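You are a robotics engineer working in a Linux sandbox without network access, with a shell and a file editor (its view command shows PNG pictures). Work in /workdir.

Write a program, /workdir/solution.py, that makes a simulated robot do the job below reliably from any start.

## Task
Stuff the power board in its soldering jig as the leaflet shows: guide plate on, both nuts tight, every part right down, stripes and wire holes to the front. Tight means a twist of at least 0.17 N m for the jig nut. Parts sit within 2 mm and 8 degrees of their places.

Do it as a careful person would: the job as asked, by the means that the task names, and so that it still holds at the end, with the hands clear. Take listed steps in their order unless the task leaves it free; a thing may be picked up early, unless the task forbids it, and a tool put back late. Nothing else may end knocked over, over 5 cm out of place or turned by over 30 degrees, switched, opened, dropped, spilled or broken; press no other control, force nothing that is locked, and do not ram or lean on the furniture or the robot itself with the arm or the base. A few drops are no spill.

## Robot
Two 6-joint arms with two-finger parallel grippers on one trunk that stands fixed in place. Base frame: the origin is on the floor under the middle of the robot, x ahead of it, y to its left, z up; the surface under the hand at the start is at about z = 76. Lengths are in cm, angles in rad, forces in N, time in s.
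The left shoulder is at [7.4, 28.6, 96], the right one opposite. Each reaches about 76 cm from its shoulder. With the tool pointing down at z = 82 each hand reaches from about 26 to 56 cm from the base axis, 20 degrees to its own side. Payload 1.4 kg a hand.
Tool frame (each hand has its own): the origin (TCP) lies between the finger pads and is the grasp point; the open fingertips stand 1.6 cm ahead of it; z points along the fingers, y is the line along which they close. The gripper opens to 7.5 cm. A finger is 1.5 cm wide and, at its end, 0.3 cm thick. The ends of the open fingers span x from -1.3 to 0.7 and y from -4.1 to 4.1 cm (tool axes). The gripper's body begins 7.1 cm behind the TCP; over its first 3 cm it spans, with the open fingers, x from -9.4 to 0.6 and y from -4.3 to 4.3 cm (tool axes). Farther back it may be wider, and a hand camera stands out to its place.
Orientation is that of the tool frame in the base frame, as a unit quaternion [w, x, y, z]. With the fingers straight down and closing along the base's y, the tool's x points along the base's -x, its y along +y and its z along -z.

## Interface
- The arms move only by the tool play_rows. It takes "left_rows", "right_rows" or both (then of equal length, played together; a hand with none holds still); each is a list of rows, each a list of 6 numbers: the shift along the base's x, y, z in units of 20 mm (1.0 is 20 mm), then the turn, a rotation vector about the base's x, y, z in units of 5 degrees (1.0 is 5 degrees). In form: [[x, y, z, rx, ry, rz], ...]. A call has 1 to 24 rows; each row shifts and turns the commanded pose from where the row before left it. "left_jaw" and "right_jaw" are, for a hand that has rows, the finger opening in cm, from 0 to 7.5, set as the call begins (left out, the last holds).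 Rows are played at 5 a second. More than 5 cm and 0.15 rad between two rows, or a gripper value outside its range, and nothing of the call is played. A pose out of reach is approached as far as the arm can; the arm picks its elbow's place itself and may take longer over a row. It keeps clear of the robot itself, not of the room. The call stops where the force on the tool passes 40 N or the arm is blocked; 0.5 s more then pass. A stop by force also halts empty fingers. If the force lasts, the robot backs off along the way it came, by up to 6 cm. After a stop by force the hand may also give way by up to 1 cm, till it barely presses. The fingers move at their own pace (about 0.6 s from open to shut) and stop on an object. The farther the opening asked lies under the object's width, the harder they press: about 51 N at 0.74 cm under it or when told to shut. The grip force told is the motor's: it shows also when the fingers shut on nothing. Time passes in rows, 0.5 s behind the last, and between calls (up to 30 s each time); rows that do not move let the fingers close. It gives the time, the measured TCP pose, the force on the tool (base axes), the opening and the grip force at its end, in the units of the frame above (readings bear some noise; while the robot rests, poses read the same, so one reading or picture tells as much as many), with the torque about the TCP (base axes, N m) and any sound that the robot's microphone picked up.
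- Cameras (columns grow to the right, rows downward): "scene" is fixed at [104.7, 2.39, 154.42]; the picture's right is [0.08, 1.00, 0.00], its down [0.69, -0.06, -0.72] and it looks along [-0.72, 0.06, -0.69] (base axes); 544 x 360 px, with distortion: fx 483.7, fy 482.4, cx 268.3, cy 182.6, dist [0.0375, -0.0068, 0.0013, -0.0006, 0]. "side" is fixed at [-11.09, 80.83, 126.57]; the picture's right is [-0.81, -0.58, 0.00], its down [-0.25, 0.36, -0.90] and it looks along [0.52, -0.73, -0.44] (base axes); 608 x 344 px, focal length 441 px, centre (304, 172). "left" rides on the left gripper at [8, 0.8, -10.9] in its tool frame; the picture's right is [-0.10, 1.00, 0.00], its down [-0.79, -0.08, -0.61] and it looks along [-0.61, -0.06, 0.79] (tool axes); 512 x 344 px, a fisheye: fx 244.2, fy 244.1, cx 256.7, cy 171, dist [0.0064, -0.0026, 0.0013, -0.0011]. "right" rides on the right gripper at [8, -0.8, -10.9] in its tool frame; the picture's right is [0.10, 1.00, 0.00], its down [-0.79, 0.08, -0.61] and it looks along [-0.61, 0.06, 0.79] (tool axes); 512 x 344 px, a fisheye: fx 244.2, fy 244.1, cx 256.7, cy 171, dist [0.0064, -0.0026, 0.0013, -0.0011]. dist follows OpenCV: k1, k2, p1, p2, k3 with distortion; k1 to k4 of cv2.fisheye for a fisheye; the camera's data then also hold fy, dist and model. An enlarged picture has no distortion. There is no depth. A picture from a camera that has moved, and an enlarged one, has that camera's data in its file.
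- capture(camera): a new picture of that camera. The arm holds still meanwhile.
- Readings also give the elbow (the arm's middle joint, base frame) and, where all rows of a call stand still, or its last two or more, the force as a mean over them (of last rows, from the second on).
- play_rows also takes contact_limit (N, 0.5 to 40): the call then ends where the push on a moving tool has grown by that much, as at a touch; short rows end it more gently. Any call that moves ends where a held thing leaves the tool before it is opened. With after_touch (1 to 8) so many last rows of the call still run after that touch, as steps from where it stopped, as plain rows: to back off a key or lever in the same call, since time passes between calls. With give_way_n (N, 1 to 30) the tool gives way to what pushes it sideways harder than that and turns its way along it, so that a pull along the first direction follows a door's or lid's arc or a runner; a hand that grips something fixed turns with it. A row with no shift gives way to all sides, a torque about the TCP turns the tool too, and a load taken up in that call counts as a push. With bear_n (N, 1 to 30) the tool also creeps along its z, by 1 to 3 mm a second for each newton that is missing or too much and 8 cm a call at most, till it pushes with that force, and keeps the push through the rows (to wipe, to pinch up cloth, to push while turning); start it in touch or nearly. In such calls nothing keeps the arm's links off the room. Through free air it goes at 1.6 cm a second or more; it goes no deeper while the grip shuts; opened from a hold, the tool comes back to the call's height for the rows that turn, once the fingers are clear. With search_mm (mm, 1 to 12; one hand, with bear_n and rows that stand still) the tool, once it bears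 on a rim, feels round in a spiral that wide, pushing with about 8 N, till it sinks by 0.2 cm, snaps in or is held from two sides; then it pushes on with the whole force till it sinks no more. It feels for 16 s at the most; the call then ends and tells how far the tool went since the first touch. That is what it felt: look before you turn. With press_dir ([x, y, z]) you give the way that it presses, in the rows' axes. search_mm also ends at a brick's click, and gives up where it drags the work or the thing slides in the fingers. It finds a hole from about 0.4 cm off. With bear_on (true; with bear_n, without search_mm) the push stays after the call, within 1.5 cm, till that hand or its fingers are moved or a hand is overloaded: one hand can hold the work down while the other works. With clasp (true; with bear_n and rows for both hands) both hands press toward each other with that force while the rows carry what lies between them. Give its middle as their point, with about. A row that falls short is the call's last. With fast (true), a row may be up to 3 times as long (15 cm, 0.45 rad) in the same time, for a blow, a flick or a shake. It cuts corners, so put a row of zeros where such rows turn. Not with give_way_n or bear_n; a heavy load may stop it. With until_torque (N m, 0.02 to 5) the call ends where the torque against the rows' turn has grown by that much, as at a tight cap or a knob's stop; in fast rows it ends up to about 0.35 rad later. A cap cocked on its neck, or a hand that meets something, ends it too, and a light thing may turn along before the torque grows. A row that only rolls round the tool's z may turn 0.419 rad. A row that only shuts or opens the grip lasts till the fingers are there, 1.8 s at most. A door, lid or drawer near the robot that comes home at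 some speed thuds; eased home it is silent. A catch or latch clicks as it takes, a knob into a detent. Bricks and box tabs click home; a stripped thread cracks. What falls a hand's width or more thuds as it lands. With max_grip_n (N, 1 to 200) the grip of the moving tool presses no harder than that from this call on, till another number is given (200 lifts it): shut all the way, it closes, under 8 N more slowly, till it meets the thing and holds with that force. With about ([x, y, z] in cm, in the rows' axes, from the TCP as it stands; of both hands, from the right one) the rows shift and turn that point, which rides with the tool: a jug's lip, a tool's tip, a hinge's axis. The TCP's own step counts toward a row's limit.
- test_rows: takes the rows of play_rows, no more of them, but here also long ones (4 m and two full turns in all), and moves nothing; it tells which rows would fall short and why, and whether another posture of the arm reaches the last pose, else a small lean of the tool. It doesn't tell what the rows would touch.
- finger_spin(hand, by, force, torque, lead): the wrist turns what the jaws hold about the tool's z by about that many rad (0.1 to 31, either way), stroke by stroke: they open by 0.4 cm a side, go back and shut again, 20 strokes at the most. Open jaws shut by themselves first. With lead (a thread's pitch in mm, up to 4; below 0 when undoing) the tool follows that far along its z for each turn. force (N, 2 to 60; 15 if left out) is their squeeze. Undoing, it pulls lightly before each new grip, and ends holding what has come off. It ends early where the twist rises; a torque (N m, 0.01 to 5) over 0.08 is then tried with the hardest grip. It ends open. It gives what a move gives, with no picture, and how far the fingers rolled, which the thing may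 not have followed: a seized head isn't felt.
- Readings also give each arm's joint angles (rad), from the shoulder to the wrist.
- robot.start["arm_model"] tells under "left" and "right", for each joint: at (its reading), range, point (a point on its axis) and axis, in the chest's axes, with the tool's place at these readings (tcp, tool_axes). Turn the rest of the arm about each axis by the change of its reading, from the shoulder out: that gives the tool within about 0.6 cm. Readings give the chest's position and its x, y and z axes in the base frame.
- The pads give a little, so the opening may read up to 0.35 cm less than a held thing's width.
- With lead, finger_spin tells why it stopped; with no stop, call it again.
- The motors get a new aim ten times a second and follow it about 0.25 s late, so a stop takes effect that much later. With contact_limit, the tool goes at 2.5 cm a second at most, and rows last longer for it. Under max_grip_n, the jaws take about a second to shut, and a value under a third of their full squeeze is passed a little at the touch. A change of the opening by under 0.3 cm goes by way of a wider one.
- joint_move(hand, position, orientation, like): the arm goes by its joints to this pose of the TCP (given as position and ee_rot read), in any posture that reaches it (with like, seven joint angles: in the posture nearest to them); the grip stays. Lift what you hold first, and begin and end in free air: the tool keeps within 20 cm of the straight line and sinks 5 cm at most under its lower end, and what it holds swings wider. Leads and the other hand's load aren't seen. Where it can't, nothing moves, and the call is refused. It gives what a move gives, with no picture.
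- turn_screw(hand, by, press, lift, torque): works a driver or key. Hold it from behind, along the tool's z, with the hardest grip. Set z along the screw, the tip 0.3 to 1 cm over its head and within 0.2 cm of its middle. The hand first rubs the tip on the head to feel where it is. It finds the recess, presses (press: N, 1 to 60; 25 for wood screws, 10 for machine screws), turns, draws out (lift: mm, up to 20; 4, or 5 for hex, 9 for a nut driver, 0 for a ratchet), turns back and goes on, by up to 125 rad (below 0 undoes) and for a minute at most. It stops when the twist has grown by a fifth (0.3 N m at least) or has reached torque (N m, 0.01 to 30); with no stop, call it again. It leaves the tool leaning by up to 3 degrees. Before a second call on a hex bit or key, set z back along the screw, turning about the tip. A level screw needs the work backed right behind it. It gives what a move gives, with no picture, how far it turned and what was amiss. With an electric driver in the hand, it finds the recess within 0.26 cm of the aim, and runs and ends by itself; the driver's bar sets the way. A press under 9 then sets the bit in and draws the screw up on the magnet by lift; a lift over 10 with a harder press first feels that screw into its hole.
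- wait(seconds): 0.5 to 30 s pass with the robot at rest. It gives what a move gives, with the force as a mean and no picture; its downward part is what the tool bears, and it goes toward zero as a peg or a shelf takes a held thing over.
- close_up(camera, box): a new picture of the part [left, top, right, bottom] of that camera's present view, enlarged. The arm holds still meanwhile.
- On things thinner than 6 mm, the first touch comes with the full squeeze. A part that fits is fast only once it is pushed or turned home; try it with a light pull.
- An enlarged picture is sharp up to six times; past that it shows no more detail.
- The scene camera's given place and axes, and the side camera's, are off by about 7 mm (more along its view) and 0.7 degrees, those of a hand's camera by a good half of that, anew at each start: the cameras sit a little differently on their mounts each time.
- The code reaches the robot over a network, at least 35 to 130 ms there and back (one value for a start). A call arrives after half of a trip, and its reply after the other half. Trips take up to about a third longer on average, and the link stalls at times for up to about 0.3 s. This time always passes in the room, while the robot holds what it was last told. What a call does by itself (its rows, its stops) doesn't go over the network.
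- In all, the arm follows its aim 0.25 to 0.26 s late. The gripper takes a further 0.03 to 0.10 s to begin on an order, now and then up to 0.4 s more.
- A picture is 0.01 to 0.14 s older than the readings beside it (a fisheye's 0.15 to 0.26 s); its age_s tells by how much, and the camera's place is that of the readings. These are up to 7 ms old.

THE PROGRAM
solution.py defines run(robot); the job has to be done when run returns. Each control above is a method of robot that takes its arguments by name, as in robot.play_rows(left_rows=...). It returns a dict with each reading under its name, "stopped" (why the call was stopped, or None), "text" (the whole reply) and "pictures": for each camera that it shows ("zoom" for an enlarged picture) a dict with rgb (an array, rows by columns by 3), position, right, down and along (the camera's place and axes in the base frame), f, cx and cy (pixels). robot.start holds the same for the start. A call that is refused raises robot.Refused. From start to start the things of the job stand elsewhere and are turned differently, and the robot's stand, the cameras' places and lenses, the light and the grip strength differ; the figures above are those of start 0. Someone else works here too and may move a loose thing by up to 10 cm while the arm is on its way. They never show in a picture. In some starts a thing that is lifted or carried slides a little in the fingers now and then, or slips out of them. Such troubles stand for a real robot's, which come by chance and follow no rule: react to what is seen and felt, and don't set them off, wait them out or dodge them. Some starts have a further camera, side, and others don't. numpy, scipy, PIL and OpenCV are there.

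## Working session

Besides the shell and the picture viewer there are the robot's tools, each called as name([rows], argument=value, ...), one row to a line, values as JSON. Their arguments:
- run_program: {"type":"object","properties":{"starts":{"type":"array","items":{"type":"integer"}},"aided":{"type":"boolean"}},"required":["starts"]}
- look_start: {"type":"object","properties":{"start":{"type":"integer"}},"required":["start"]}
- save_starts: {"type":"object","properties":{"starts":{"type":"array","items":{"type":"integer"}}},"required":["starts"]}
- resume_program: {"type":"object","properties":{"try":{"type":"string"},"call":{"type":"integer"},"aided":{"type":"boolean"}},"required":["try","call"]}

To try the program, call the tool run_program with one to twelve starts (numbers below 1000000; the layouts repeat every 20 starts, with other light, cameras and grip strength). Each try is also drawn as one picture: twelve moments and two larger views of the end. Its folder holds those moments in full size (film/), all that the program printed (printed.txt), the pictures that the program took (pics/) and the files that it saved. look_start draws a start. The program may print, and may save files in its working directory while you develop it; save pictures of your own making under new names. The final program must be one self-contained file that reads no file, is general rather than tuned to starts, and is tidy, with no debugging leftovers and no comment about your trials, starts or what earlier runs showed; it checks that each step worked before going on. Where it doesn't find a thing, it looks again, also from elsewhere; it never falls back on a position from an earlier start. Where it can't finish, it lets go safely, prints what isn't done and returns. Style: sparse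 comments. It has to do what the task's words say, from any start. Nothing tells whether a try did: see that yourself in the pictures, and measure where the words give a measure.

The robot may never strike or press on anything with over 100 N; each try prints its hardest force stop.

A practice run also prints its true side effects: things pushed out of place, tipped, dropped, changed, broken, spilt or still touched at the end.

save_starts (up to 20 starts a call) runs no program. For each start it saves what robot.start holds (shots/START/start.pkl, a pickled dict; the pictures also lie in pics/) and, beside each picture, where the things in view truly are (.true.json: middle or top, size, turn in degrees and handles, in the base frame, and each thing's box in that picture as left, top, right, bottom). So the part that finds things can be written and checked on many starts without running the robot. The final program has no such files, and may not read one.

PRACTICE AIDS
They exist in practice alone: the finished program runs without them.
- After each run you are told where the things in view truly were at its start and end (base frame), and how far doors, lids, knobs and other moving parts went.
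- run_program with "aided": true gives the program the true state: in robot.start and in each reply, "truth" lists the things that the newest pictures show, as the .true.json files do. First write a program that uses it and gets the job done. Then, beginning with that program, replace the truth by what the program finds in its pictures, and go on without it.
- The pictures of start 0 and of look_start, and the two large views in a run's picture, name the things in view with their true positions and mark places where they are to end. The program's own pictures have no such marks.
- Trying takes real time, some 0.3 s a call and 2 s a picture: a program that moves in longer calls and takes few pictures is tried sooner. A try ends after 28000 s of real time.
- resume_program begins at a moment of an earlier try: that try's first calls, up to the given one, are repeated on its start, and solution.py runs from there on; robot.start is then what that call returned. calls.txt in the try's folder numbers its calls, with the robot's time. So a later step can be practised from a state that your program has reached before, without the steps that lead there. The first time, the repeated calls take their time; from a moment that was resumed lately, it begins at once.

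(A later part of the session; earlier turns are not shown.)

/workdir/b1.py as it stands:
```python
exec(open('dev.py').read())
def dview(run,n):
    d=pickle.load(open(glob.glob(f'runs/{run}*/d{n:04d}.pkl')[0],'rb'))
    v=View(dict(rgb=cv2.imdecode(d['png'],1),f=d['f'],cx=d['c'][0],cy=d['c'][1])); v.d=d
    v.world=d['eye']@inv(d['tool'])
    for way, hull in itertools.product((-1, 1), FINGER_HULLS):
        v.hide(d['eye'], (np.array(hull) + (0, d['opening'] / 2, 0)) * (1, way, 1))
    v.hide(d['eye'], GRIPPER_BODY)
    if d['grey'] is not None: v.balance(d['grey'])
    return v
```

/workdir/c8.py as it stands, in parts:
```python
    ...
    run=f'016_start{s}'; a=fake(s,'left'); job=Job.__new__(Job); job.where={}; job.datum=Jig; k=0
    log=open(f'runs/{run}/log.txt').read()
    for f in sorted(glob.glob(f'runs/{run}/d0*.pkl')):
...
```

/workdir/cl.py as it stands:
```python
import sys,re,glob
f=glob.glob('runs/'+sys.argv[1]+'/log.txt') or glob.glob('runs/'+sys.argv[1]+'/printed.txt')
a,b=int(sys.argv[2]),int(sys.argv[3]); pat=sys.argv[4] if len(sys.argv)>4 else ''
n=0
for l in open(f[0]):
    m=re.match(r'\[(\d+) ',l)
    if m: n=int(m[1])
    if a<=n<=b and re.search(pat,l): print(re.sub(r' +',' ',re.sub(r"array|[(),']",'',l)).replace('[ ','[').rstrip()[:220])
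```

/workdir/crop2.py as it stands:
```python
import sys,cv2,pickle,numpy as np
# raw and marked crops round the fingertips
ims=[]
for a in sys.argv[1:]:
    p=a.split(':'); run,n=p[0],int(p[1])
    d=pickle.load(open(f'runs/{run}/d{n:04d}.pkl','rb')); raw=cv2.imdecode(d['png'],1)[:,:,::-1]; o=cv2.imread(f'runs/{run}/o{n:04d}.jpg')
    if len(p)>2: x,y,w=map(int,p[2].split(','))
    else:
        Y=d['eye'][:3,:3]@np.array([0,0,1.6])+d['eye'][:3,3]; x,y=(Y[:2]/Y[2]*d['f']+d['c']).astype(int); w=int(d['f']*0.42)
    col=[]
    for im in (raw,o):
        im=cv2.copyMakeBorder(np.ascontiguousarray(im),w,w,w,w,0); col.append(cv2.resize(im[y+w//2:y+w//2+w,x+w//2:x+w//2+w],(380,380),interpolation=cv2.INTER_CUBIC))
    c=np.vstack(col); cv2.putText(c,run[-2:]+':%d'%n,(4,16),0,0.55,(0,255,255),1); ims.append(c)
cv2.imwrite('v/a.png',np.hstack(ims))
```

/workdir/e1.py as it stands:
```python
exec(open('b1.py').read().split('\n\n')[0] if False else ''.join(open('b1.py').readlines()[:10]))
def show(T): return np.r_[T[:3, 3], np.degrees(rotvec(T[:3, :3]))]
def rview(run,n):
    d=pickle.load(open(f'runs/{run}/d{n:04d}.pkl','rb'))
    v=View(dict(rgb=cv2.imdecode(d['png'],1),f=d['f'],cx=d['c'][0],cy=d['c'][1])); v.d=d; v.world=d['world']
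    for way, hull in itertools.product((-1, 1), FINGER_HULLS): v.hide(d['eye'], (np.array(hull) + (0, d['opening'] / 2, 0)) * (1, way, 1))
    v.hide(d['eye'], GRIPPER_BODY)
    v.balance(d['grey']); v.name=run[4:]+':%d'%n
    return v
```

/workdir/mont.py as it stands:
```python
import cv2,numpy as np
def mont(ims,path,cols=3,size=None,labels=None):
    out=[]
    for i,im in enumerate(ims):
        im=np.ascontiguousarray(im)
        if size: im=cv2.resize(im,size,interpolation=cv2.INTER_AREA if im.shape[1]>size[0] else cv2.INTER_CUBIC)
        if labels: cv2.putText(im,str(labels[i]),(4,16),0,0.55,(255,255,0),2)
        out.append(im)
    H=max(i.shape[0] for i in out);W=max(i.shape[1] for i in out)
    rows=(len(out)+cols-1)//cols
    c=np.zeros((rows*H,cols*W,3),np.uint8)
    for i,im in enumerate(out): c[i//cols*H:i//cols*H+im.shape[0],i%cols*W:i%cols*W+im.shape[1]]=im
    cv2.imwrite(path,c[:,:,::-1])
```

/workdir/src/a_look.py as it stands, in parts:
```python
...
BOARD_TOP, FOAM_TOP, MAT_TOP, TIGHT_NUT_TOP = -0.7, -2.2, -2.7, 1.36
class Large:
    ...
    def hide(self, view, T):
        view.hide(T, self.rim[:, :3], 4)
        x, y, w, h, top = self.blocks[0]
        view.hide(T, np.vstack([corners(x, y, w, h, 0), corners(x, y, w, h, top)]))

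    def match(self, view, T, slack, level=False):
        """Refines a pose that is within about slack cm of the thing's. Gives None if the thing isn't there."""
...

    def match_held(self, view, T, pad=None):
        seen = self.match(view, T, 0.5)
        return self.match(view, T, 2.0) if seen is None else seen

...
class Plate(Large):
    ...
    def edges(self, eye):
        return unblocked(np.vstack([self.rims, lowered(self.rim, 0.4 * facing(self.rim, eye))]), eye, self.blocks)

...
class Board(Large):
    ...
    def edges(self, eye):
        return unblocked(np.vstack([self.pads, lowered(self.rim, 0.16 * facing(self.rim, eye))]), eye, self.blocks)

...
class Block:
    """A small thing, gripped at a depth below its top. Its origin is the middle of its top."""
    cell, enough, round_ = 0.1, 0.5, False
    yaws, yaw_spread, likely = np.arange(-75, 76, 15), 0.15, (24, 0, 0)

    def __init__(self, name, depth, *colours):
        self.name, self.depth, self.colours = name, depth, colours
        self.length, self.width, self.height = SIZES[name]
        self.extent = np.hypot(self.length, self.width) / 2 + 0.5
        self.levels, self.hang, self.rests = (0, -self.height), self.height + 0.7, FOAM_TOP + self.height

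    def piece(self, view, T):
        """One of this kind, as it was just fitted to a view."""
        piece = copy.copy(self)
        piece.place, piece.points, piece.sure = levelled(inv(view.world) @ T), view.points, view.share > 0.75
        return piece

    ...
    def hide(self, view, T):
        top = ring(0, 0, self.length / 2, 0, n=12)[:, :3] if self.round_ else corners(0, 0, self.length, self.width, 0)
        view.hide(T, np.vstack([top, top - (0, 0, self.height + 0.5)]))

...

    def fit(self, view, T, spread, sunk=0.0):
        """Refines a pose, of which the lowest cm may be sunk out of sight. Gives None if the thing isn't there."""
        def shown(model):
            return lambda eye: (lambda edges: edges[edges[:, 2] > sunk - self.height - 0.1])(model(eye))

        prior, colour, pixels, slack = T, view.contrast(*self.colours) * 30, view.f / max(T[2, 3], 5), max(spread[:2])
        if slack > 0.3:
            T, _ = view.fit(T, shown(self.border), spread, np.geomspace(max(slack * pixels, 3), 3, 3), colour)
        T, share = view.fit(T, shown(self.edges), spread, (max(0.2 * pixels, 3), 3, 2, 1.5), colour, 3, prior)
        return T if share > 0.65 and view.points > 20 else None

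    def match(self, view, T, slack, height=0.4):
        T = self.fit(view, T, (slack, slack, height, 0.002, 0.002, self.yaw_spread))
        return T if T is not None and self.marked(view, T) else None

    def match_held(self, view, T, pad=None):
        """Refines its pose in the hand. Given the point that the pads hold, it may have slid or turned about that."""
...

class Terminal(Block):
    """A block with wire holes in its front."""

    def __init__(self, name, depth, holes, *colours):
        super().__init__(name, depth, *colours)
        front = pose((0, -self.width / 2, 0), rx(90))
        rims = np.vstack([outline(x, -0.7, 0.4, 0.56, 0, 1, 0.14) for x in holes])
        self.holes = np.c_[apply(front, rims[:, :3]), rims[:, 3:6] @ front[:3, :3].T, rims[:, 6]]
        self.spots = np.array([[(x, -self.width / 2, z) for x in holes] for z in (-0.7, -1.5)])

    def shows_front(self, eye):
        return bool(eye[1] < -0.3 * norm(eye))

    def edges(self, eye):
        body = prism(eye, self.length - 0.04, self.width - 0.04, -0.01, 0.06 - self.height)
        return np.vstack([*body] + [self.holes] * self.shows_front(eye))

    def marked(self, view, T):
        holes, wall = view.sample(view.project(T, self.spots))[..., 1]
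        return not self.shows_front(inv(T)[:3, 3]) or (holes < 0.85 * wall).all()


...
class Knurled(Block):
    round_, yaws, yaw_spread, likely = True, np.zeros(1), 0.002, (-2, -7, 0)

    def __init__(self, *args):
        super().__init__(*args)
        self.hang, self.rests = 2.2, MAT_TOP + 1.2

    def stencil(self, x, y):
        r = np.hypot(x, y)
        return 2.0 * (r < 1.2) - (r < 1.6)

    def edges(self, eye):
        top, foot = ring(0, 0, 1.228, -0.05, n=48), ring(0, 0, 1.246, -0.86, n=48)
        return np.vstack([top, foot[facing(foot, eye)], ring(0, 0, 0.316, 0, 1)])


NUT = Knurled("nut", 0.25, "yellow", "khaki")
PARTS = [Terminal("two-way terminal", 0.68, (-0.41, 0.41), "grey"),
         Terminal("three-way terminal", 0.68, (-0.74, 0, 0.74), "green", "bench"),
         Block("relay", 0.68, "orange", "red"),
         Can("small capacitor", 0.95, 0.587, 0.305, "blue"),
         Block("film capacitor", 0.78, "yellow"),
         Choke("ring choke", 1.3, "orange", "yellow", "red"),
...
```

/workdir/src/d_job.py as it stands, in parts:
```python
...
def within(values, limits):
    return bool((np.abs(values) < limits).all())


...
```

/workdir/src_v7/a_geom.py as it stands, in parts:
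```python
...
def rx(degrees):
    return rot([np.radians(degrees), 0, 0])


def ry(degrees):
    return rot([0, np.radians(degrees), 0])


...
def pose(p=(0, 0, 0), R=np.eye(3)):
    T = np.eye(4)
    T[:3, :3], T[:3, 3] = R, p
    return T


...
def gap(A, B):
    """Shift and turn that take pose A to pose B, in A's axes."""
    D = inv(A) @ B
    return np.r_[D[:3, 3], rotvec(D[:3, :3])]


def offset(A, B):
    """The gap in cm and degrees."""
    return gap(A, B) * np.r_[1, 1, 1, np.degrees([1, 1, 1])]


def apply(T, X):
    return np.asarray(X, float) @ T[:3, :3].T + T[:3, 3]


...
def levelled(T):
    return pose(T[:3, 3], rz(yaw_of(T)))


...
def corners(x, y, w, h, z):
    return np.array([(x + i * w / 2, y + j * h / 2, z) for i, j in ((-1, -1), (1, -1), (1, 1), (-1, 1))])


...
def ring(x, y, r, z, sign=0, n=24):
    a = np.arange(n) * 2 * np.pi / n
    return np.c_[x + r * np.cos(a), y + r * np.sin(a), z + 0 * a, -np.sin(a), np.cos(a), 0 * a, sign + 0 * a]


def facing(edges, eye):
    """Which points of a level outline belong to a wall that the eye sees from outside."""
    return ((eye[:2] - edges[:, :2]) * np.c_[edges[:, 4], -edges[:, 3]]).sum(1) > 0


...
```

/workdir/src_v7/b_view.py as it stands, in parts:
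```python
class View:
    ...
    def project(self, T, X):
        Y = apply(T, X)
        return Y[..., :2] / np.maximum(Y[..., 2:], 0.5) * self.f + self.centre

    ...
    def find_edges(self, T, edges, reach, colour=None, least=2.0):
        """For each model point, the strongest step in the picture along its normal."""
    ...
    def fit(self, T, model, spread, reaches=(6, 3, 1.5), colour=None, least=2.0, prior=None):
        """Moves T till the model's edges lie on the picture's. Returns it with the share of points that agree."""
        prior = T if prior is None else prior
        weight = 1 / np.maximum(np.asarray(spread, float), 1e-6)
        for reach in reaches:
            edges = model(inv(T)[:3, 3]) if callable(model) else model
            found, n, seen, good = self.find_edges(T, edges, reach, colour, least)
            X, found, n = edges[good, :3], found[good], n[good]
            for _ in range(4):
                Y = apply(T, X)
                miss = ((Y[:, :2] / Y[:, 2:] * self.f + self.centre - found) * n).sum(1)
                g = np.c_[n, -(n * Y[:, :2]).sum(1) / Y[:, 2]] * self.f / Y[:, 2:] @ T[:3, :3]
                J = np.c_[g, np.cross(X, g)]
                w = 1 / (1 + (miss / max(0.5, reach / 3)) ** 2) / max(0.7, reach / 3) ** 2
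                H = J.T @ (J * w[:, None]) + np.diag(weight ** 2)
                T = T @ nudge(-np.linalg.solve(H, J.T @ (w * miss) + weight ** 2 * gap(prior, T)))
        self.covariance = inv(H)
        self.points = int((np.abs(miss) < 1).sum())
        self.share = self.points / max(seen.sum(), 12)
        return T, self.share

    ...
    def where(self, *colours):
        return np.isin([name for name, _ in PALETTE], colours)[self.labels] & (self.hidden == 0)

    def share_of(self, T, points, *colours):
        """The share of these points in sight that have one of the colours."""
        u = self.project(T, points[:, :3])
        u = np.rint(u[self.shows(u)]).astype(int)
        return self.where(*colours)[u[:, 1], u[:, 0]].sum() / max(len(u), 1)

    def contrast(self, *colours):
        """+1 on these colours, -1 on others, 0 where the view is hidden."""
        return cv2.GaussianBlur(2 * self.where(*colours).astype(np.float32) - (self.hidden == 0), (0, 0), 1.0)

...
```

View /workdir/v/a.png

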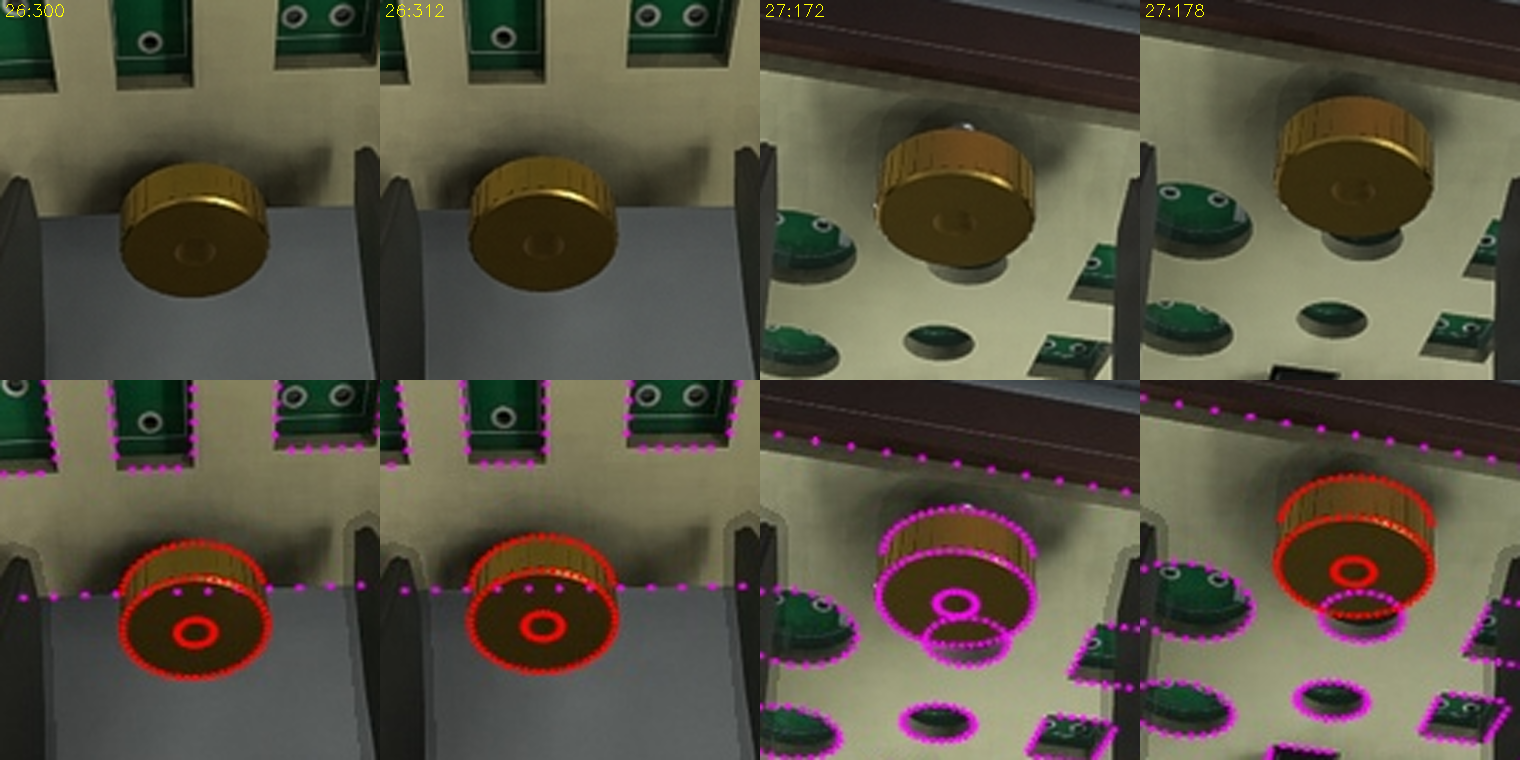

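```bash
cd /workdir; cat dev.py | head -30; cat > n1.py <<'E'
exec(open('e1.py').read())
import re
rows=[]
for run in sorted(glob.glob('runs/028_*')):
    run=run[5:]; lines=open(f'runs/{run}/log.txt').read().split('\n')
    last=None; stud=None
    for l in lines:
        m=re.match(r'\[(\d+) \d+s\] (\w+) ?(.*)',l)
        if not m: continue
        if m[2]=='STEP' and m[3].startswith('nut'): stud=eval(m[3][4:])[0]
        if m[2]=='anchor': last=int(m[1])
        if m[2]=='regrip':
            v=rview(run,last); T=v.d['marks'][-1][0]
            axis=v.d['plate']@pose((*stud,0)); h=gap(axis,inv(v.world)@T)[2]
            eye=inv(T)[:3,3]; e=NUT.edges(eye); found,n,seen,good=v.find_edges(T,e,1.5,None,3)
            ok=good&(norm(found-v.project(T,e[:,:3]),axis=1)<1)
            near=facing(e[:48],eye)
            parts=[np.where(~near)[0],np.where(near)[0],np.arange(48,len(e)-24),np.arange(len(e)-24,len(e))]
            pts=np.vstack([ring(0,0,0.8,0)])
            lab=v.labels[tuple(np.rint(v.project(T,pts[:,:3])).astype(int).T[::-1])]
            rows.append((run[-2:],last,m[3]!='None',h,[ok[p].sum()/max(seen[p].sum(),1) for p in parts],v.tint[tuple(np.rint(v.project(T,pts[:,:3])).astype(int).T[::-1])].mean(0),v.share_of(T,pts,'yellow','khaki')))
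pickle.dump(rows,open('n1.pkl','wb'))
for s in sorted({r[0] for r in rows}):
    R=[r for r in rows if r[0]==s]; P=np.array([r[4] for r in R]); t=np.array([r[5] for r in R])
    print(s,len(R),sum(r[2] for r in R),'min',P.min(0),'mean',P.mean(0),'tint',t.min(0),t.max(0),'col %.2f'%min(r[6] for r in R))
E
python n1.py
```

```text
import glob,pickle,sys,time
from mont import mont
for f in sorted(glob.glob('/workdir/src/*.py')):
    exec(compile(open(f).read(),f,'exec'))
np.set_printoptions(linewidth=200,suppress=True,precision=3)
from scipy.optimize import least_squares
def camT(p): return pose(p['position'],Rotation.from_matrix(np.c_[p['right'],p['down'],p['along']]).as_matrix())
def qR(q): return Rotation.from_quat([q[1],q[2],q[3],q[0]]).as_matrix()
def load(path):
    log=pickle.load(open(path,'rb'))
    return dict((n,dict(r['pictures']['zoom'],hand=h,read=a)) for n,h,a,r in log if 'zoom' in r['pictures'])
def draw(v,T,X,scale=1,col=(255,0,255),im=None,r=1):
    if im is None: im=cv2.resize(v.rgb,None,fx=scale,fy=scale,interpolation=cv2.INTER_CUBIC)
    for u in (v.project(T,np.asarray(X)[:,:3])+0.5)*scale-0.5:
        if np.abs(u).max()<5000: cv2.circle(im,(int(u[0]*16),int(u[1]*16)),int(16*r),col,-1,cv2.LINE_AA,4)
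    return im
def getview(p,TE,w=7.5):
    v=View(p)
    X=[(0.85,sg*(w/2+y),z) for sg in (-1,1) for y,z in ((0.9,-3.5),(0.9,-4),(1.2,-4),(1.0,-4.5),(1.4,-4.5),(0.7,-3))]
    f=np.median(v.sample(v.project(TE,np.array(X,float))),0)
    for sg in (-1,1):
        for h in FINGER_HULLS: v.hide(TE,(np.array(h)+(0,w/2,0))*(1,sg,1))
    v.hide(TE,GRIPPER_BODY)
    v.balance(f); return v
COL={'grey':(150,150,160),'black':(0,0,0),'bench':(30,70,50),'green':(0,200,80),'khaki':(220,210,140),'brown':(120,60,30),'pink':(255,160,190),'red':(255,0,0),'orange':(255,130,0),'yellow':(255,255,0),'blue':(0,60,255)}
def labim(v):
    im=np.array([COL[n] for n,_ in PALETTE],np.uint8)[v.labels]; im[v.hidden>0]=(v.rgb[v.hidden>0]//2+100); return im
def data009():
    L={s:load(f'runs/009_start{s}/log.pkl') for s in range(1,9)}
    P,TE,E=pickle.load(open('fing.pkl','rb'))
22 30 30 min [0.8   0.182 0.864 0.583] mean [0.962 0.483 0.956 0.926] tint [ 0.271  0.699 -0.067] [ 0.303  0.83  -0.001] col 1.00
23 27 27 min [0.846 0.227 0.909 0.792] mean [0.96  0.411 0.985 0.975] tint [ 0.292  0.826 -0.075] [ 0.338  0.924 -0.02 ] col 1.00
24 27 27 min [0.72  0.273 0.826 0.75 ] mean [0.952 0.585 0.964 0.96 ] tint [ 0.276  0.722 -0.06 ] [ 0.297  0.855 -0.024] col 1.00
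25 27 27 min [0.692 0.227 0.864 0.708] mean [0.929 0.492 0.958 0.948] tint [ 0.295  0.801 -0.075] [ 0.312  0.912 -0.02 ] col 1.00
26 21 17 min [0.769 0.304 0.864 0.   ] mean [0.921 0.52  0.94  0.778] tint [ 0.286  0.783 -0.092] [ 0.343  0.92  -0.04 ] col 1.00
27 6 2 min [0.808 0.455 1.    0.042] mean [0.904 0.523 1.    0.16 ] tint [ 0.301  0.836 -0.066] [ 0.307  0.859 -0.049] col 1.00
28 28 28 min [0.731 0.182 0.818 0.333] mean [0.95  0.521 0.958 0.771] tint [ 0.275  0.759 -0.104] [ 0.324  0.913 -0.036] col 1.00
29 27 27 min [0.731 0.227 0.826 0.708] mean [0.937 0.509 0.962 0.912] tint [ 0.286  0.774 -0.071] [ 0.302  0.856 -0.019] col 1.00
30 26 26 min [0.72  0.174 0.783 0.75 ] mean [0.942 0.459 0.933 0.958] tint [ 0.287  0.773 -0.078] [ 0.317  0.873 -0.005] col 1.00
31 29 28 min [0.846 0.091 0.909 0.333] mean [0.968 0.437 0.988 0.815] tint [ 0.321  0.849 -0.09 ] [ 0.339  0.904 -0.033] col 1.00
32 28 27 min [0.846 0.091 0.955 0.333] mean [0.972 0.435 0.995 0.649] tint [ 0.303  0.858 -0.063] [ 0.321  0.904 -0.032] col 1.00
33 29 29 min [0.808 0.227 0.955 0.792] mean [0.945 0.476 0.992 0.964] tint [ 0.295  0.805 -0.085] [ 0.313  0.857 -0.021] col 1.00
```

```bash
cd /workdir; cat k6.py; cat > n2.py <<'E'
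import re,glob,collections,numpy as np
D=collections.defaultdict(list)
for f in sorted(glob.glob('runs/028_*/log.txt')):
    fits=[]
    for l in open(f):
        m=re.match(r'\[(\d+) \d+s\] (\w+) ?(.*)',l)
        if not m: continue
        if m[2]=='sunkfit':
            k=re.match(r'([a-z\- ]+) (False|\[.*\]) ([\d.]+) (\d+)',m[3]); fits.append((int(k[4]),float(k[3]),k[1],k[2],int(m[1])))
        if m[2]=='seen_down':
            b=max(fits[-3:]); D[b[2]].append((b[1],b[0],f[14:16],b[4],m[3],re.sub(' +',' ',b[3]))); fits=[]
for k,v in D.items():
    v.sort(); print(k,len(v),'median',np.median([x[0] for x in v]))
    for x in v[:5]: print('   ',x)
    for x in v[5:]:
        if x[4]!='(True, 1)': print('  *',x)
E
python n2.py
```

```text
import re,glob,pickle,numpy as np,sys
exec(open('e1.py').read().split("if __name__")[0])
np.set_printoptions(precision=2,suppress=True,linewidth=200)
K={k.name:k for k in PARTS}
for run in sys.argv[1:]:
    win=None
    for l in open('runs/%s/log.txt'%run):
        m=re.match(r'\[(\d+) \d+s\] STEP (.*) \(\((.*), (.*)\),\)',l)
        if m: name,win=m[2],(float(m[3]),float(m[4]))
        m=re.match(r'\[(\d+) \d+s\] (seen_down)',l)
        if not m: continue
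        n=int(m[1]); v=rview(run,n); d=v.d; kind=K[name]
        home=d['plate']@pose((*win,BOARD_TOP+kind.height))
        eye=inv(v.world)[:3,3]; limit=norm(home[:2,3]-eye[:2])-1
        for x,y,w,h,top in d['blocks']:
            if norm(apply(d['plate'],(x,y,0))[:2]-eye[:2])<limit: v.hide(v.world@d['plate'],np.vstack([corners(x,y,w,h,0),corners(x,y,w,h,top)]),2)
        out=[]
        for dy,dz in ((0,0),(0,.45),(0.15,.45),(-0.15,.45),(0,0.7),(0.25,0.7),(-0.25,0.7)):
            H=home@pose((0,-dy,-dz))
            fits=[(kind.fit(v,v.world@raised(H,z),(0.1,0.1,0.15,0.002,0.002,kind.yaw_spread),1.0),v.points) for z in (0,0.35,0.7)]
            s=max(fits,key=lambda f:f[1])[0]
            o=None if s is None else offset(H,inv(v.world)@s)
            out.append('   none    ' if s is None else '%5.2f %5.2f%s'%(o[1],o[2],'*' if within(o,(0.25,0.35,0.27,9,9,7)) else ' '))
        print(run[-2:],n,name[:7],' | '.join(out))
two-way terminal 12 median 0.97
    (0.89, 68, '25', 345, '(True, 1)', '[-0. -0.07 -0.3 0.02 -0. -0.18]')
    (0.89, 68, '27', 1083, '(True, 1)', '[-0.03 -0.07 -0.3 0.02 0. -0.56]')
    (0.92, 70, '28', 356, '(True, 1)', '[-0.01 -0.06 -0.28 0.02 -0.01 -0.7 ]')
    (0.93, 71, '23', 348, '(True, 1)', '[ 0.01 0.03 -0.04 0.02 -0. -1.17]')
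    (0.95, 72, '31', 383, '(True, 1)', '[-0. 0.02 -0.01 0.03 -0.01 -1.61]')
three-way terminal 36 median 1.0
    (0.72, 69, '22', 444, '(True, 1)', '[-0.02 -0.1 0.12 -0.04 -0. 1.83]')
    (0.94, 90, '25', 376, '(True, 1)', '[-0.05 -0.07 0.04 0.03 -0. 0.07]')
    (0.94, 90, '33', 408, '(True, 1)', '[ 0.01 -0.1 0.06 0.02 0. -0.22]')
    (0.95, 91, '23', 372, '(True, 1)', '[-0.04 -0.09 0.05 0.03 -0. -0.82]')
    (0.95, 91, '26', 677, '(True, 1)', '[-0.04 -0.03 0.05 0.02 -0. -1.29]')
relay 48 median 0.975
    (0.75, 41, '23', 470, '(True, 1)', '[-0.05 -0.08 0.05 0.03 -0. 0.46]')
    (0.75, 43, '22', 513, '(True, 1)', '[ 0.01 -0. 0.01 0.03 0. -0.39]')
    (0.88, 51, '27', 1261, '(True, 1)', '[-0. -0.11 0.1 0.02 -0. 0.67]')
    (0.91, 50, '33', 527, '(True, 1)', '[-0.04 0. 0.04 0.03 0.01 0.43]')
    (0.91, 53, '29', 538, '(True, 1)', '[ 0.04 -0.09 0.08 0.01 0. 0.74]')
  * (0.97, 56, '29', 486, '(True, 3)', '[-0.03 -0.13 -0.2 0.03 0. 0.11]')
small capacitor 24 median 0.86
    (0.79, 52, '24', 655, '(True, 1)', '[ 0.04 -0.11 -0.21 0.01 0. 2.45]')
    (0.82, 54, '22', 662, '(True, 1)', '[ 0.03 -0.01 0.06 0.01 0. 0.36]')
    (0.83, 54, '28', 558, '(True, 1)', '[ 0.02 -0.09 -0.24 0.01 0.01 1.99]')
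    (0.85, 52, '29', 623, '(True, 1)', '[ 0.05 -0.11 -0.2 0.01 0. 0.38]')
    (0.85, 55, '24', 619, '(True, 1)', '[ 0.04 -0.08 -0.24 0.01 0.01 2.63]')
film capacitor 23 median 0.98
    (0.91, 48, '25', 671, '(True, 1)', '[-0.13 0.01 -0.08 0.01 0.01 0.06]')
    (0.91, 51, '32', 755, '(True, 1)', '[ 0.11 -0.03 0.05 0.03 -0.01 3.29]')
    (0.95, 54, '31', 690, '(True, 1)', '[-0.05 -0.02 0.07 0. -0. 0.35]')
    (0.95, 56, '32', 649, '(True, 1)', '[ 0.05 -0.03 0.07 0.03 -0. -0.58]')
    (0.96, 53, '30', 672, '(True, 1)', '[-0.03 0.02 0.06 -0. 0.01 0.45]')
  * (0.97, 58, '22', 686, '(True, 3)', '[ 0. -0.05 0.06 0.03 -0. -1.54]')
ring choke 12 median 0.875
    (0.7, 23, '28', 679, '(True, 1)', '[ 0.04 -0.1 -0.27 -0. -0.01 0.21]')
    (0.76, 28, '26', 1094, '(True, 1)', '[ 0.06 -0.09 -0.27 -0. -0.01 0.05]')
    (0.79, 30, '23', 677, '(True, 1)', '[ 0.05 -0.17 -0.56 -0. -0. 0. ]')
    (0.8, 28, '30', 699, '(True, 1)', '[ 0.05 -0.07 0.09 -0. -0. 0.15]')
    (0.84, 31, '31', 712, '(True, 1)', '[ 0.08 -0.09 -0.24 -0. -0.01 0.57]')
transformer 12 median 0.985
    (0.94, 101, '33', 746, '(True, 1)', '[-0.02 -0.02 -0.04 0.13 0.06 0.16]')
    (0.96, 106, '28', 708, '(True, 1)', '[-0.03 -0.15 -0.02 0.12 0.01 0.2 ]')
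    (0.97, 107, '23', 709, '(True, 1)', '[-0.03 -0.09 0.08 0.14 0.01 -0.03]')
    (0.97, 107, '30', 733, '(True, 1)', '[-0.07 -0.07 -0.25 0.15 0.01 -0.12]')
    (0.97, 107, '31', 744, '(True, 1)', '[-0.03 -0.11 -0.01 0.14 0.02 -0.4 ]')
large capacitor 24 median 0.935
    (0.78, 56, '22', 794, '(True, 1)', '[ 0.03 -0.01 0.06 0.03 -0.01 -0.26]')
    (0.83, 55, '27', 1499, '(True, 1)', '[ 0.03 -0.03 -0.27 0.02 -0.01 0.04]')
    (0.84, 59, '32', 841, '(True, 1)', '[ 0.03 -0.05 -0.27 0.02 -0.01 0.2 ]')
    (0.85, 56, '26', 1167, '(True, 1)', '[ 0.04 -0.07 -0.26 0.02 -0. 2.65]')
    (0.86, 61, '25', 793, '(True, 1)', '[ 0.05 -0.13 -0.21 0.02 -0. -0.03]')
```

```bash
cd /workdir; python crop2.py 028_start23:470 028_start22:513 028_start22:444 028_start28:679
```

```text
(no output)
```

View /workdir/v/a.png

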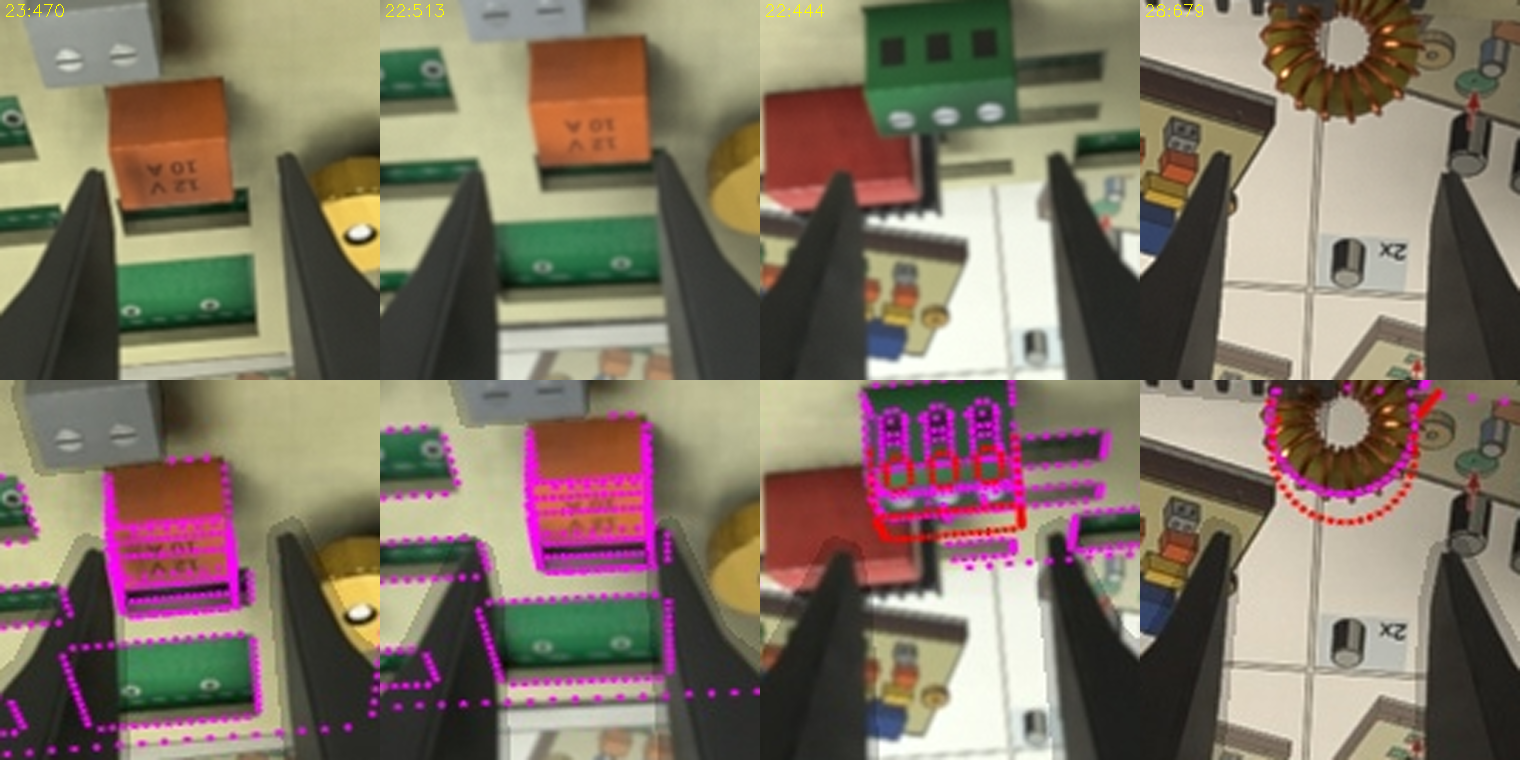

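```bash
cd /workdir; cp -r src src_v8; python - <<'E'
import re
p='src/a_look.py'; s=open(p).read()
def rep(a,b,cnt=1):
    global s
    assert s.count(a)==cnt,(a,s.count(a))
    s=s.replace(a,b)
rep('''    cell, enough, round_ = 0.1, 0.5, False
''','''    cell, enough, agree, round_ = 0.1, 0.5, 0.65, False
''')
rep('''        piece.place, piece.points, piece.sure = levelled(inv(view.world) @ T), view.points, view.share > 0.75
''','''        piece.place, piece.points, piece.sure = levelled(inv(view.world) @ T), view.points, view.share > self.agree + 0.1
''')
rep("return T if share > 0.65 and view.points > 20 else None","return T if share > self.agree and view.points > 20 else None")
a=s.index('    def match_held(self, view, T, pad=None):\n        """Refines its pose in the hand'); b=s.index('class Terminal')
s=s[:a]+'''    def match_held(self, view, T, gripped):
        """Refines its pose in the hand, where it may have slid since it was gripped."""
        turn = self.yaw_spread if self.round_ else 0.008
        best = self.fit(view, T, (0.1, 0.2, 0.15, 0.008, 0.006, turn), prior=gripped)
        points = 0 if best is None else view.points
        for slide in () if best is not None and view.share > 0.85 else (0, -0.4, 0.4):
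            guess = T @ pose((0, 0, slide))
            seen = self.fit(view, guess, (0.15, 0.25, 0.3, 0.01, 0.008, turn))
            if seen is not None and view.share > 0.8 and view.points > 1.15 * points and norm(gap(T, seen)[:3]) < 0.9:
                best, points = seen, view.points
        return best

    def match_sunk(self, view, T):
        """Its pose in its window, where it may stand too high or askew."""
        fits, foot = [], np.array([0, 0, -self.height])
        for z, pitch, roll in ((0, 0, 0), (0.35, 0, 0), (0.7, 0, 0), (0.3, -10, 0), (0.3, 10, 0), (0.3, 0, -8), (0.3, 0, 8)):
            give, worth = (0.04, 0.85) if pitch or roll else (0.002, 1)
            guess = T @ pose(foot + (0, 0, z), rx(pitch) @ ry(roll)) @ pose(-foot)
            seen = self.fit(view, guess, (0.1, 0.1, 0.15, give, give, self.yaw_spread), 1.0)
            fits.append((view.points * worth, seen))
        return max(fits, key=lambda fit: fit[0])[1]


'''+s[b:]
rep('''    def fit(self, view, T, spread, sunk=0.0):''','''    def fit(self, view, T, spread, sunk=0.0, prior=None):''')
rep('''        prior, colour, pixels, slack = T, view.contrast(*self.colours) * 30, view.f / max(T[2, 3], 5), max(spread[:2])
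''','''        prior = T if prior is None else prior
        colour, pixels, slack = view.contrast(*self.colours) * 30, view.f / max(T[2, 3], 5), max(spread[:2])
''')
rep('''    round_, yaws, yaw_spread, likely = True, np.zeros(1), 0.002, (-2, -7, 0)
''','''    round_, agree, yaws, yaw_spread, likely = True, 0.58, np.zeros(1), 0.002, (-2, -7, 0)
''')
rep('''        return np.vstack([top, foot[facing(foot, eye)], ring(0, 0, 0.316, 0, 1)])
''','''        return np.vstack([top[~facing(top, eye)], foot[facing(foot, eye)], ring(0, 0, 0.316, 0, 1, 12)])

    def marked(self, view, T):
        return view.share_of(T, ring(0, 0, 0.8, 0), *self.colours) > 0.7
''')
rep("    def match_held(self, view, T, pad=None):\n        seen = self.match","    def match_held(self, view, T, gripped):\n        seen = self.match")
open(p,'w').write(s)
E
cat > n3.py <<'E'
exec(open('e1.py').read())
import re
np.set_printoptions(precision=2)
K={k.name:k for k in PARTS}
bad=0;tot=0
for run in sorted(glob.glob('runs/028_*'))+sys.argv[1:]:
    run=run[5:]
    for l in open('runs/%s/log.txt'%run):
        m=re.match(r'\[(\d+) \d+s\] STEP (.*) \(\((.*), (.*)\),\)',l)
        if m: name,win=m[2],(float(m[3]),float(m[4]))
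        m=re.match(r'\[(\d+) \d+s\] (seen_down) (.*)',l)
        if not m: continue
        n=int(m[1]); v=rview(run,n); d=v.d; kind=K[name]
        home=d['plate']@pose((*win,BOARD_TOP+kind.height))
        eye=inv(v.world)[:3,3]; limit=norm(home[:2,3]-eye[:2])-1
        for x,y,w,h,top in d['blocks']:
            if norm(apply(d['plate'],(x,y,0))[:2]-eye[:2])<limit: v.hide(v.world@d['plate'],np.vstack([corners(x,y,w,h,0),corners(x,y,w,h,top)]),2)
        s=kind.match_sunk(v,v.world@home)
        o=None if s is None else offset(home,inv(v.world)@s); tot+=1
        if o is None or not within(o,(0.25,0.35,0.27,4,4,7)) or max(abs(o[3:5]))>0.5: print(run,n,name,m[3],o)
print(tot)
E
python n3.py
```

```text
028_start22 444 three-way terminal (True, 1) [-0.02 -0.47  0.37 14.91 -0.55 -0.94]
028_start22 513 relay (True, 1) [-0.   -0.05  0.07  3.34 -3.6  -3.1 ]
028_start23 470 relay (True, 1) [-0.06 -0.25  0.23  3.57 -0.11 -0.5 ]
191
```

```bash
cd /workdir; sed -i 's/give, worth = (0.04, 0.85)/give, worth = (0.04, 0.8)/' src/a_look.py; cat > n4.py <<'E'
exec(open('e1.py').read())
import re,collections
np.set_printoptions(precision=2)
K={k.name:k for k in PARTS+[NUT]}
S=collections.defaultdict(list)
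for run in sorted(glob.glob('runs/028_*')):
    run=run[5:]; fresh=False
    for l in open('runs/%s/log.txt'%run):
        m=re.match(r'\[(\d+) \d+s\] grip \(\(0,\)',l)
        if m: fresh=True
        m=re.match(r'\[(\d+) \d+s\] load ([a-z\- ]+) (True|False) (.*)',l)
        if not m or m[2] not in K: continue
        n=int(m[1]); v=rview(run,n); d=v.d; kind=K[m[2]]
        if fresh: local=gripped=d['local']; fresh=False; k=0
        home=d['tool']@local
        eye=inv(v.world)[:3,3]; limit=norm(home[:2,3]-eye[:2])-1
        for x,y,w,h,top in d['blocks']:
            if norm(apply(d['plate'],(x,y,0))[:2]-eye[:2])<limit: v.hide(v.world@d['plate'],np.vstack([corners(x,y,w,h,0),corners(x,y,w,h,top)]),2)
        s=kind.match_held(v,d['eye']@local,d['eye']@gripped)
        if s is not None: local=inv(d['eye'])@s
        o=offset(gripped,local); S[kind.name].append((run[-2:],n,k,s is not None,o,offset(d['local'],local))); k+=1
pickle.dump(S,open('n4.pkl','wb'))
for name,R in S.items():
    O=np.array([r[4] for r in R if r[3]]); print(name,len(R),'unseen',sum(not r[3] for r in R),'mean',O.mean(0),'sd',O.std(0))
    seen=set()
    for r in R:
        if (np.abs(r[4]-O.mean(0))>[0.12,0.3,0.3,2.5,2,8]).any() and (r[0],r[1]//25) not in seen: print('   ',*r); seen.add((r[0],r[1]//25))
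E
time python n4.py
```

```text
nut 169 unseen 0 mean [0.01 0.04 0.04 0.21 0.01 0.  ] sd [0.01 0.07 0.07 0.15 0.06 0.  ]
two-way terminal 36 unseen 0 mean [ 0.   -0.01 -0.01 -0.36  0.05 -0.03] sd [0.01 0.07 0.11 0.18 0.14 0.1 ]
three-way terminal 137 unseen 0 mean [ 0.   -0.04  0.01 -0.07 -0.08  0.05] sd [0.01 0.11 0.1  0.37 0.16 0.13]
    24 394 0 True [-0.02 -0.1   0.34  0.18  0.42 -0.11] [-0.02 -0.1   0.34  0.18  0.42 -0.11]
    24 401 2 True [-0.02 -0.08  0.33 -0.17  0.22 -0.16] [ 0.    0.12 -0.05 -0.31 -0.7  -0.1 ]
relay 192 unseen 0 mean [ 0.01  0.01  0.01 -0.17 -0.   -0.  ] sd [0.02 0.12 0.08 0.32 0.1  0.1 ]
    24 495 0 True [-0.01 -0.32  0.05 -0.61  0.41 -0.22] [-0.01 -0.32  0.05 -0.61  0.41 -0.22]
    30 465 0 True [ 0.01 -0.32  0.12  0.03 -0.22  0.15] [ 0.01 -0.32  0.12  0.03 -0.22  0.15]
small capacitor 115 unseen 1 mean [ 0.01  0.01  0.08  0.15  0.03 -0.51] sd [0.01 0.13 0.09 0.08 0.08 0.78]
    22 611 2 True [ 0.    0.32  0.14  0.27  0.03 -1.12] [ 0.01  0.12 -0.06 -1.96 -0.1  -0.95]
film capacitor 121 unseen 2 mean [-0.01  0.01  0.02 -0.18 -0.06  0.03] sd [0.03 0.13 0.13 0.26 0.21 0.14]
    28 617 0 True [-0.04 -0.31  0.19 -0.12 -0.05  0.13] [-0.04 -0.31  0.19 -0.12 -0.05  0.13]
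    30 619 5 True [ 0.07  0.31  0.18 -0.19 -0.29  0.25] [ 0.07  0.11 -0.04  0.77  0.47 -0.39]
    31 675 0 True [-0.   -0.13  0.35  0.36 -0.6   0.25] [-0.   -0.13  0.35  0.36 -0.6   0.25]
    32 639 4 True [-0.    0.36 -0.02  0.07 -0.35  0.29] [-0.03 -0.05  0.03  0.04  0.69 -0.54]
    32 699 8 True [-0.13 -0.04 -0.03 -0.04 -0.   -0.02] [-0.02 -0.27  0.06  6.04  0.11 -0.01]
ring choke 36 unseen 0 mean [ 0.01  0.1  -0.    0.16 -0.01  0.11] sd [0.02 0.13 0.11 0.07 0.15 0.15]
    31 699 0 True [ 0.09 -0.51 -0.01 -0.03 -0.42  0.3 ] [ 0.09 -0.51 -0.01 -0.03 -0.42  0.3 ]
transformer 39 unseen 0 mean [-0.02 -0.05  0.04 -0.13 -0.18  0.1 ] sd [0.02 0.12 0.11 0.72 0.19 0.21]
    30 714 0 True [ 0.02 -0.42  0.26 -0.47 -0.1   0.53] [ 0.02 -0.42  0.26 -0.47 -0.1   0.53]
large capacitor 77 unseen 0 mean [ 0.01  0.01  0.04  0.48  0.06 -0.76] sd [0.02 0.08 0.08 0.19 0.16 0.88]
real	1m45.429s
user	1m29.859s
sys	0m13.476s
```

```bash
cd /workdir; python cl.py 028_start31 690 712 | cut -c1-150; python cl.py 028_start30 705 733 'load|grip|lower|settle' | cut -c1-150
```

```text
[690 1056s] observe left [0.12 -0.05 0.08 -0.01 -0.1 -0.1 ] 52
[690 1056s] anchor True
[690 1056s] sunkfit film capacitor [-0.05 -0.02 0.07 0. -0. 0.35] 0.95 54
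[690 1056s] sunkfit film capacitor [-0.24 -0. -0.07 0.01 0.01 0.8 ] 0.67 38
[690 1056s] sunkfit film capacitor False 0.39 23
[690 1056s] seen_down True 1
[690 1056s] STEP ring choke -2.0 4.8
[690 1056s] take_stock 0
[690 1056s] best_way 48 right [52.7 -15.41 80.71]
[691 1061s] go left [26. 44. 95.] miss [0.28 0.13 -0.14 0.1 -0.59 -0.34]
[692 1065s] go right [51.68 -15.41 83.47] miss [-0.12 0.04 0.01 0.37 -0.29 -0.32]
[693 1065s] anchor False
[693 1065s] sight_small ring choke [[25.26 6.18 1.5 0. 0. 0.27]]
[694 1067s] go right [51.66 -15.38 82.49] miss [0.11 0.09 0.01 0.11 -0.13 0.19]
[695 1067s] anchor False
[695 1067s] sight_small ring choke [[25.24 6.15 1.56 0. 0. -0.56]]
[696 1068s] go right [51.63 -15.34 80.95] miss [-0.05 0. -0.08 -0.35 0.1 -0.08]
[696 1068s] settle True 0 [-0.05 -0. -0.08 -0.35 0.1 -0.08]
[697 1070s] grip 0 2.57 56.6
[698 1071s] go right [51.72 -15.36 87.43] miss [-0.02 -0.09 0.32 -0.01 0.03 -0. ]
[699 1071s] load ring choke True [0.09 -0.52 -0.01 -0.02 -0.43 0.31] 0.74 57
[700 1075s] go right [49.98 11.63 87.43] miss [0.26 -0.08 0.39 0.64 -0.48 -0.55]
[701 1075s] load ring choke True [-0.09 0.41 -0.15 0.23 -0. 0.15] 0.99 78
[701 1075s] observe right [-0.09 0.01 -0.14 -0.15 0.12 0.09] 55
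[701 1075s] anchor True
[702 1077s] go right [49.6 11.61 83.98] miss [0.03 0.05 0.18 0.22 0.01 -0.02]
[702 1077s] settle True 0 [-0. 0.02 0.18 0.08 0.12 -0.03]
[703 1077s] load ring choke False [-0. 0.03 -0.01 0.1 -0.01 0.15] 0.94 49
[703 1077s] anchor False
[703 1077s] held_off [-0.04 0.08 1.36 10.7 6. 0.17]
[703 1077s] held_off [-0.04 0.08 1.36 10.7 6. 0.17]
[704 1078s] dip np.float640.28036375214689535
[704 1078s] held_off [-0. 0.06 0.96 10.56 5.83 0.18]
[704 1078s] held_off [-0. 0.06 0.96 10.56 5.83 0.18]
[704 1078s] held_off [-0. 0.06 0.96 10.56 5.83 0.18]
[705 1080s] held_off [0.1 -0.04 0.28 0.35 0.09 0.18]
[705 1080s] creep [0.1 -0.04 0.28 0.35 0.09 0.18] F [-5.7 -7.2 3.5]
[705 1080s] held_off [-0.09 0.13 0.52 10.67 5.97 0.17]
[705 1080s] held_off [-0.09 0.13 0.52 10.67 5.97 0.17]
[705 1080s] held_off [-0.09 0.13 0.52 10.67 5.97 0.17]
[705 1080s] held_off [-0.09 0.13 0.52 10.67 5.97 0.17]
[706 1082s] held_off [-0.16 0.14 0.02 0.07 -0.27 0.21]
[706 1082s] creep [-0.16 0.14 0.02 0.07 -0.27 0.21] F [0.1 2.6 -1.1]
[707 1084s] bear 2 F [-6.1 -7.1 1.3] Tz 0.05 None
[708 1086s] held_off [0.12 -0.1 0.07 -0.03 -0.03 -0.37]
[708 1086s] creep [0.12 -0.1 0.07 -0.03 -0.03 -0.37] F [-0.1 0.3 7.1]
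[708 1086s] held_off [0.12 -0.1 -0.13 -0.03 -0.03 -0.37]
[708 1086s] held_off [0.12 -0.1 -0.13 -0.03 -0.03 -0.37]
[708 1086s] held_off [0.12 -0.1 -0.13 -0.03 -0.03 -0.37]
[708 1086s] lower_in np.True_ 9 False
[709 1087s] go right [50.05 11.76 82.25] miss [-0.06 -0.08 0.05 -0.3 0.24 -0.01]
[710 1088s] grip 3.37 3.35 0.8
[711 1090s] go right [49.94 11.62 84.4 ] miss [-0.19 -0.27 -0.23 -0.64 0.59 0.04]
[712 1090s] observe right [-0.01 -0.04 -0.06 -0.08 0.06 -0.02] 56
[712 1090s] anchor True
[712 1090s] sunkfit ring choke [0.07 -0.05 0.1 -0. -0.01 0.56] 0.81 30
[712 1090s] sunkfit ring choke [0.08 -0.09 -0.24 -0. -0.01 0.57] 0.84 31
[712 1090s] sunkfit ring choke [0.08 -0.12 -0.57 -0. -0.01 0.5 ] 0.81 30
[712 1090s] seen_down True 1
[712 1090s] STEP transformer -7.2 4.0
[711 1111s] settle True 2 [0.01 0.12 0.11 0.27 0.45 0.09]
[712 1112s] grip 0 4.15 54.7
[714 1114s] load transformer True [0.02 -0.42 0.26 -0.47 -0.1 0.52] 0.89 78
[716 1117s] load transformer True [-0.04 0.39 -0.09 0.28 0.17 0.03] 1.00 89
[720 1122s] settle True 3 [0.05 0.03 -0.07 -0.07 0.17 0.15]
[721 1122s] load transformer False [0.01 0.09 -0.02 0.1 0.07 0.05] 0.99 71
[729 1136s] lower_in np.True_ 15 False
[731 1138s] grip 4.95 4.97 0.0
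```

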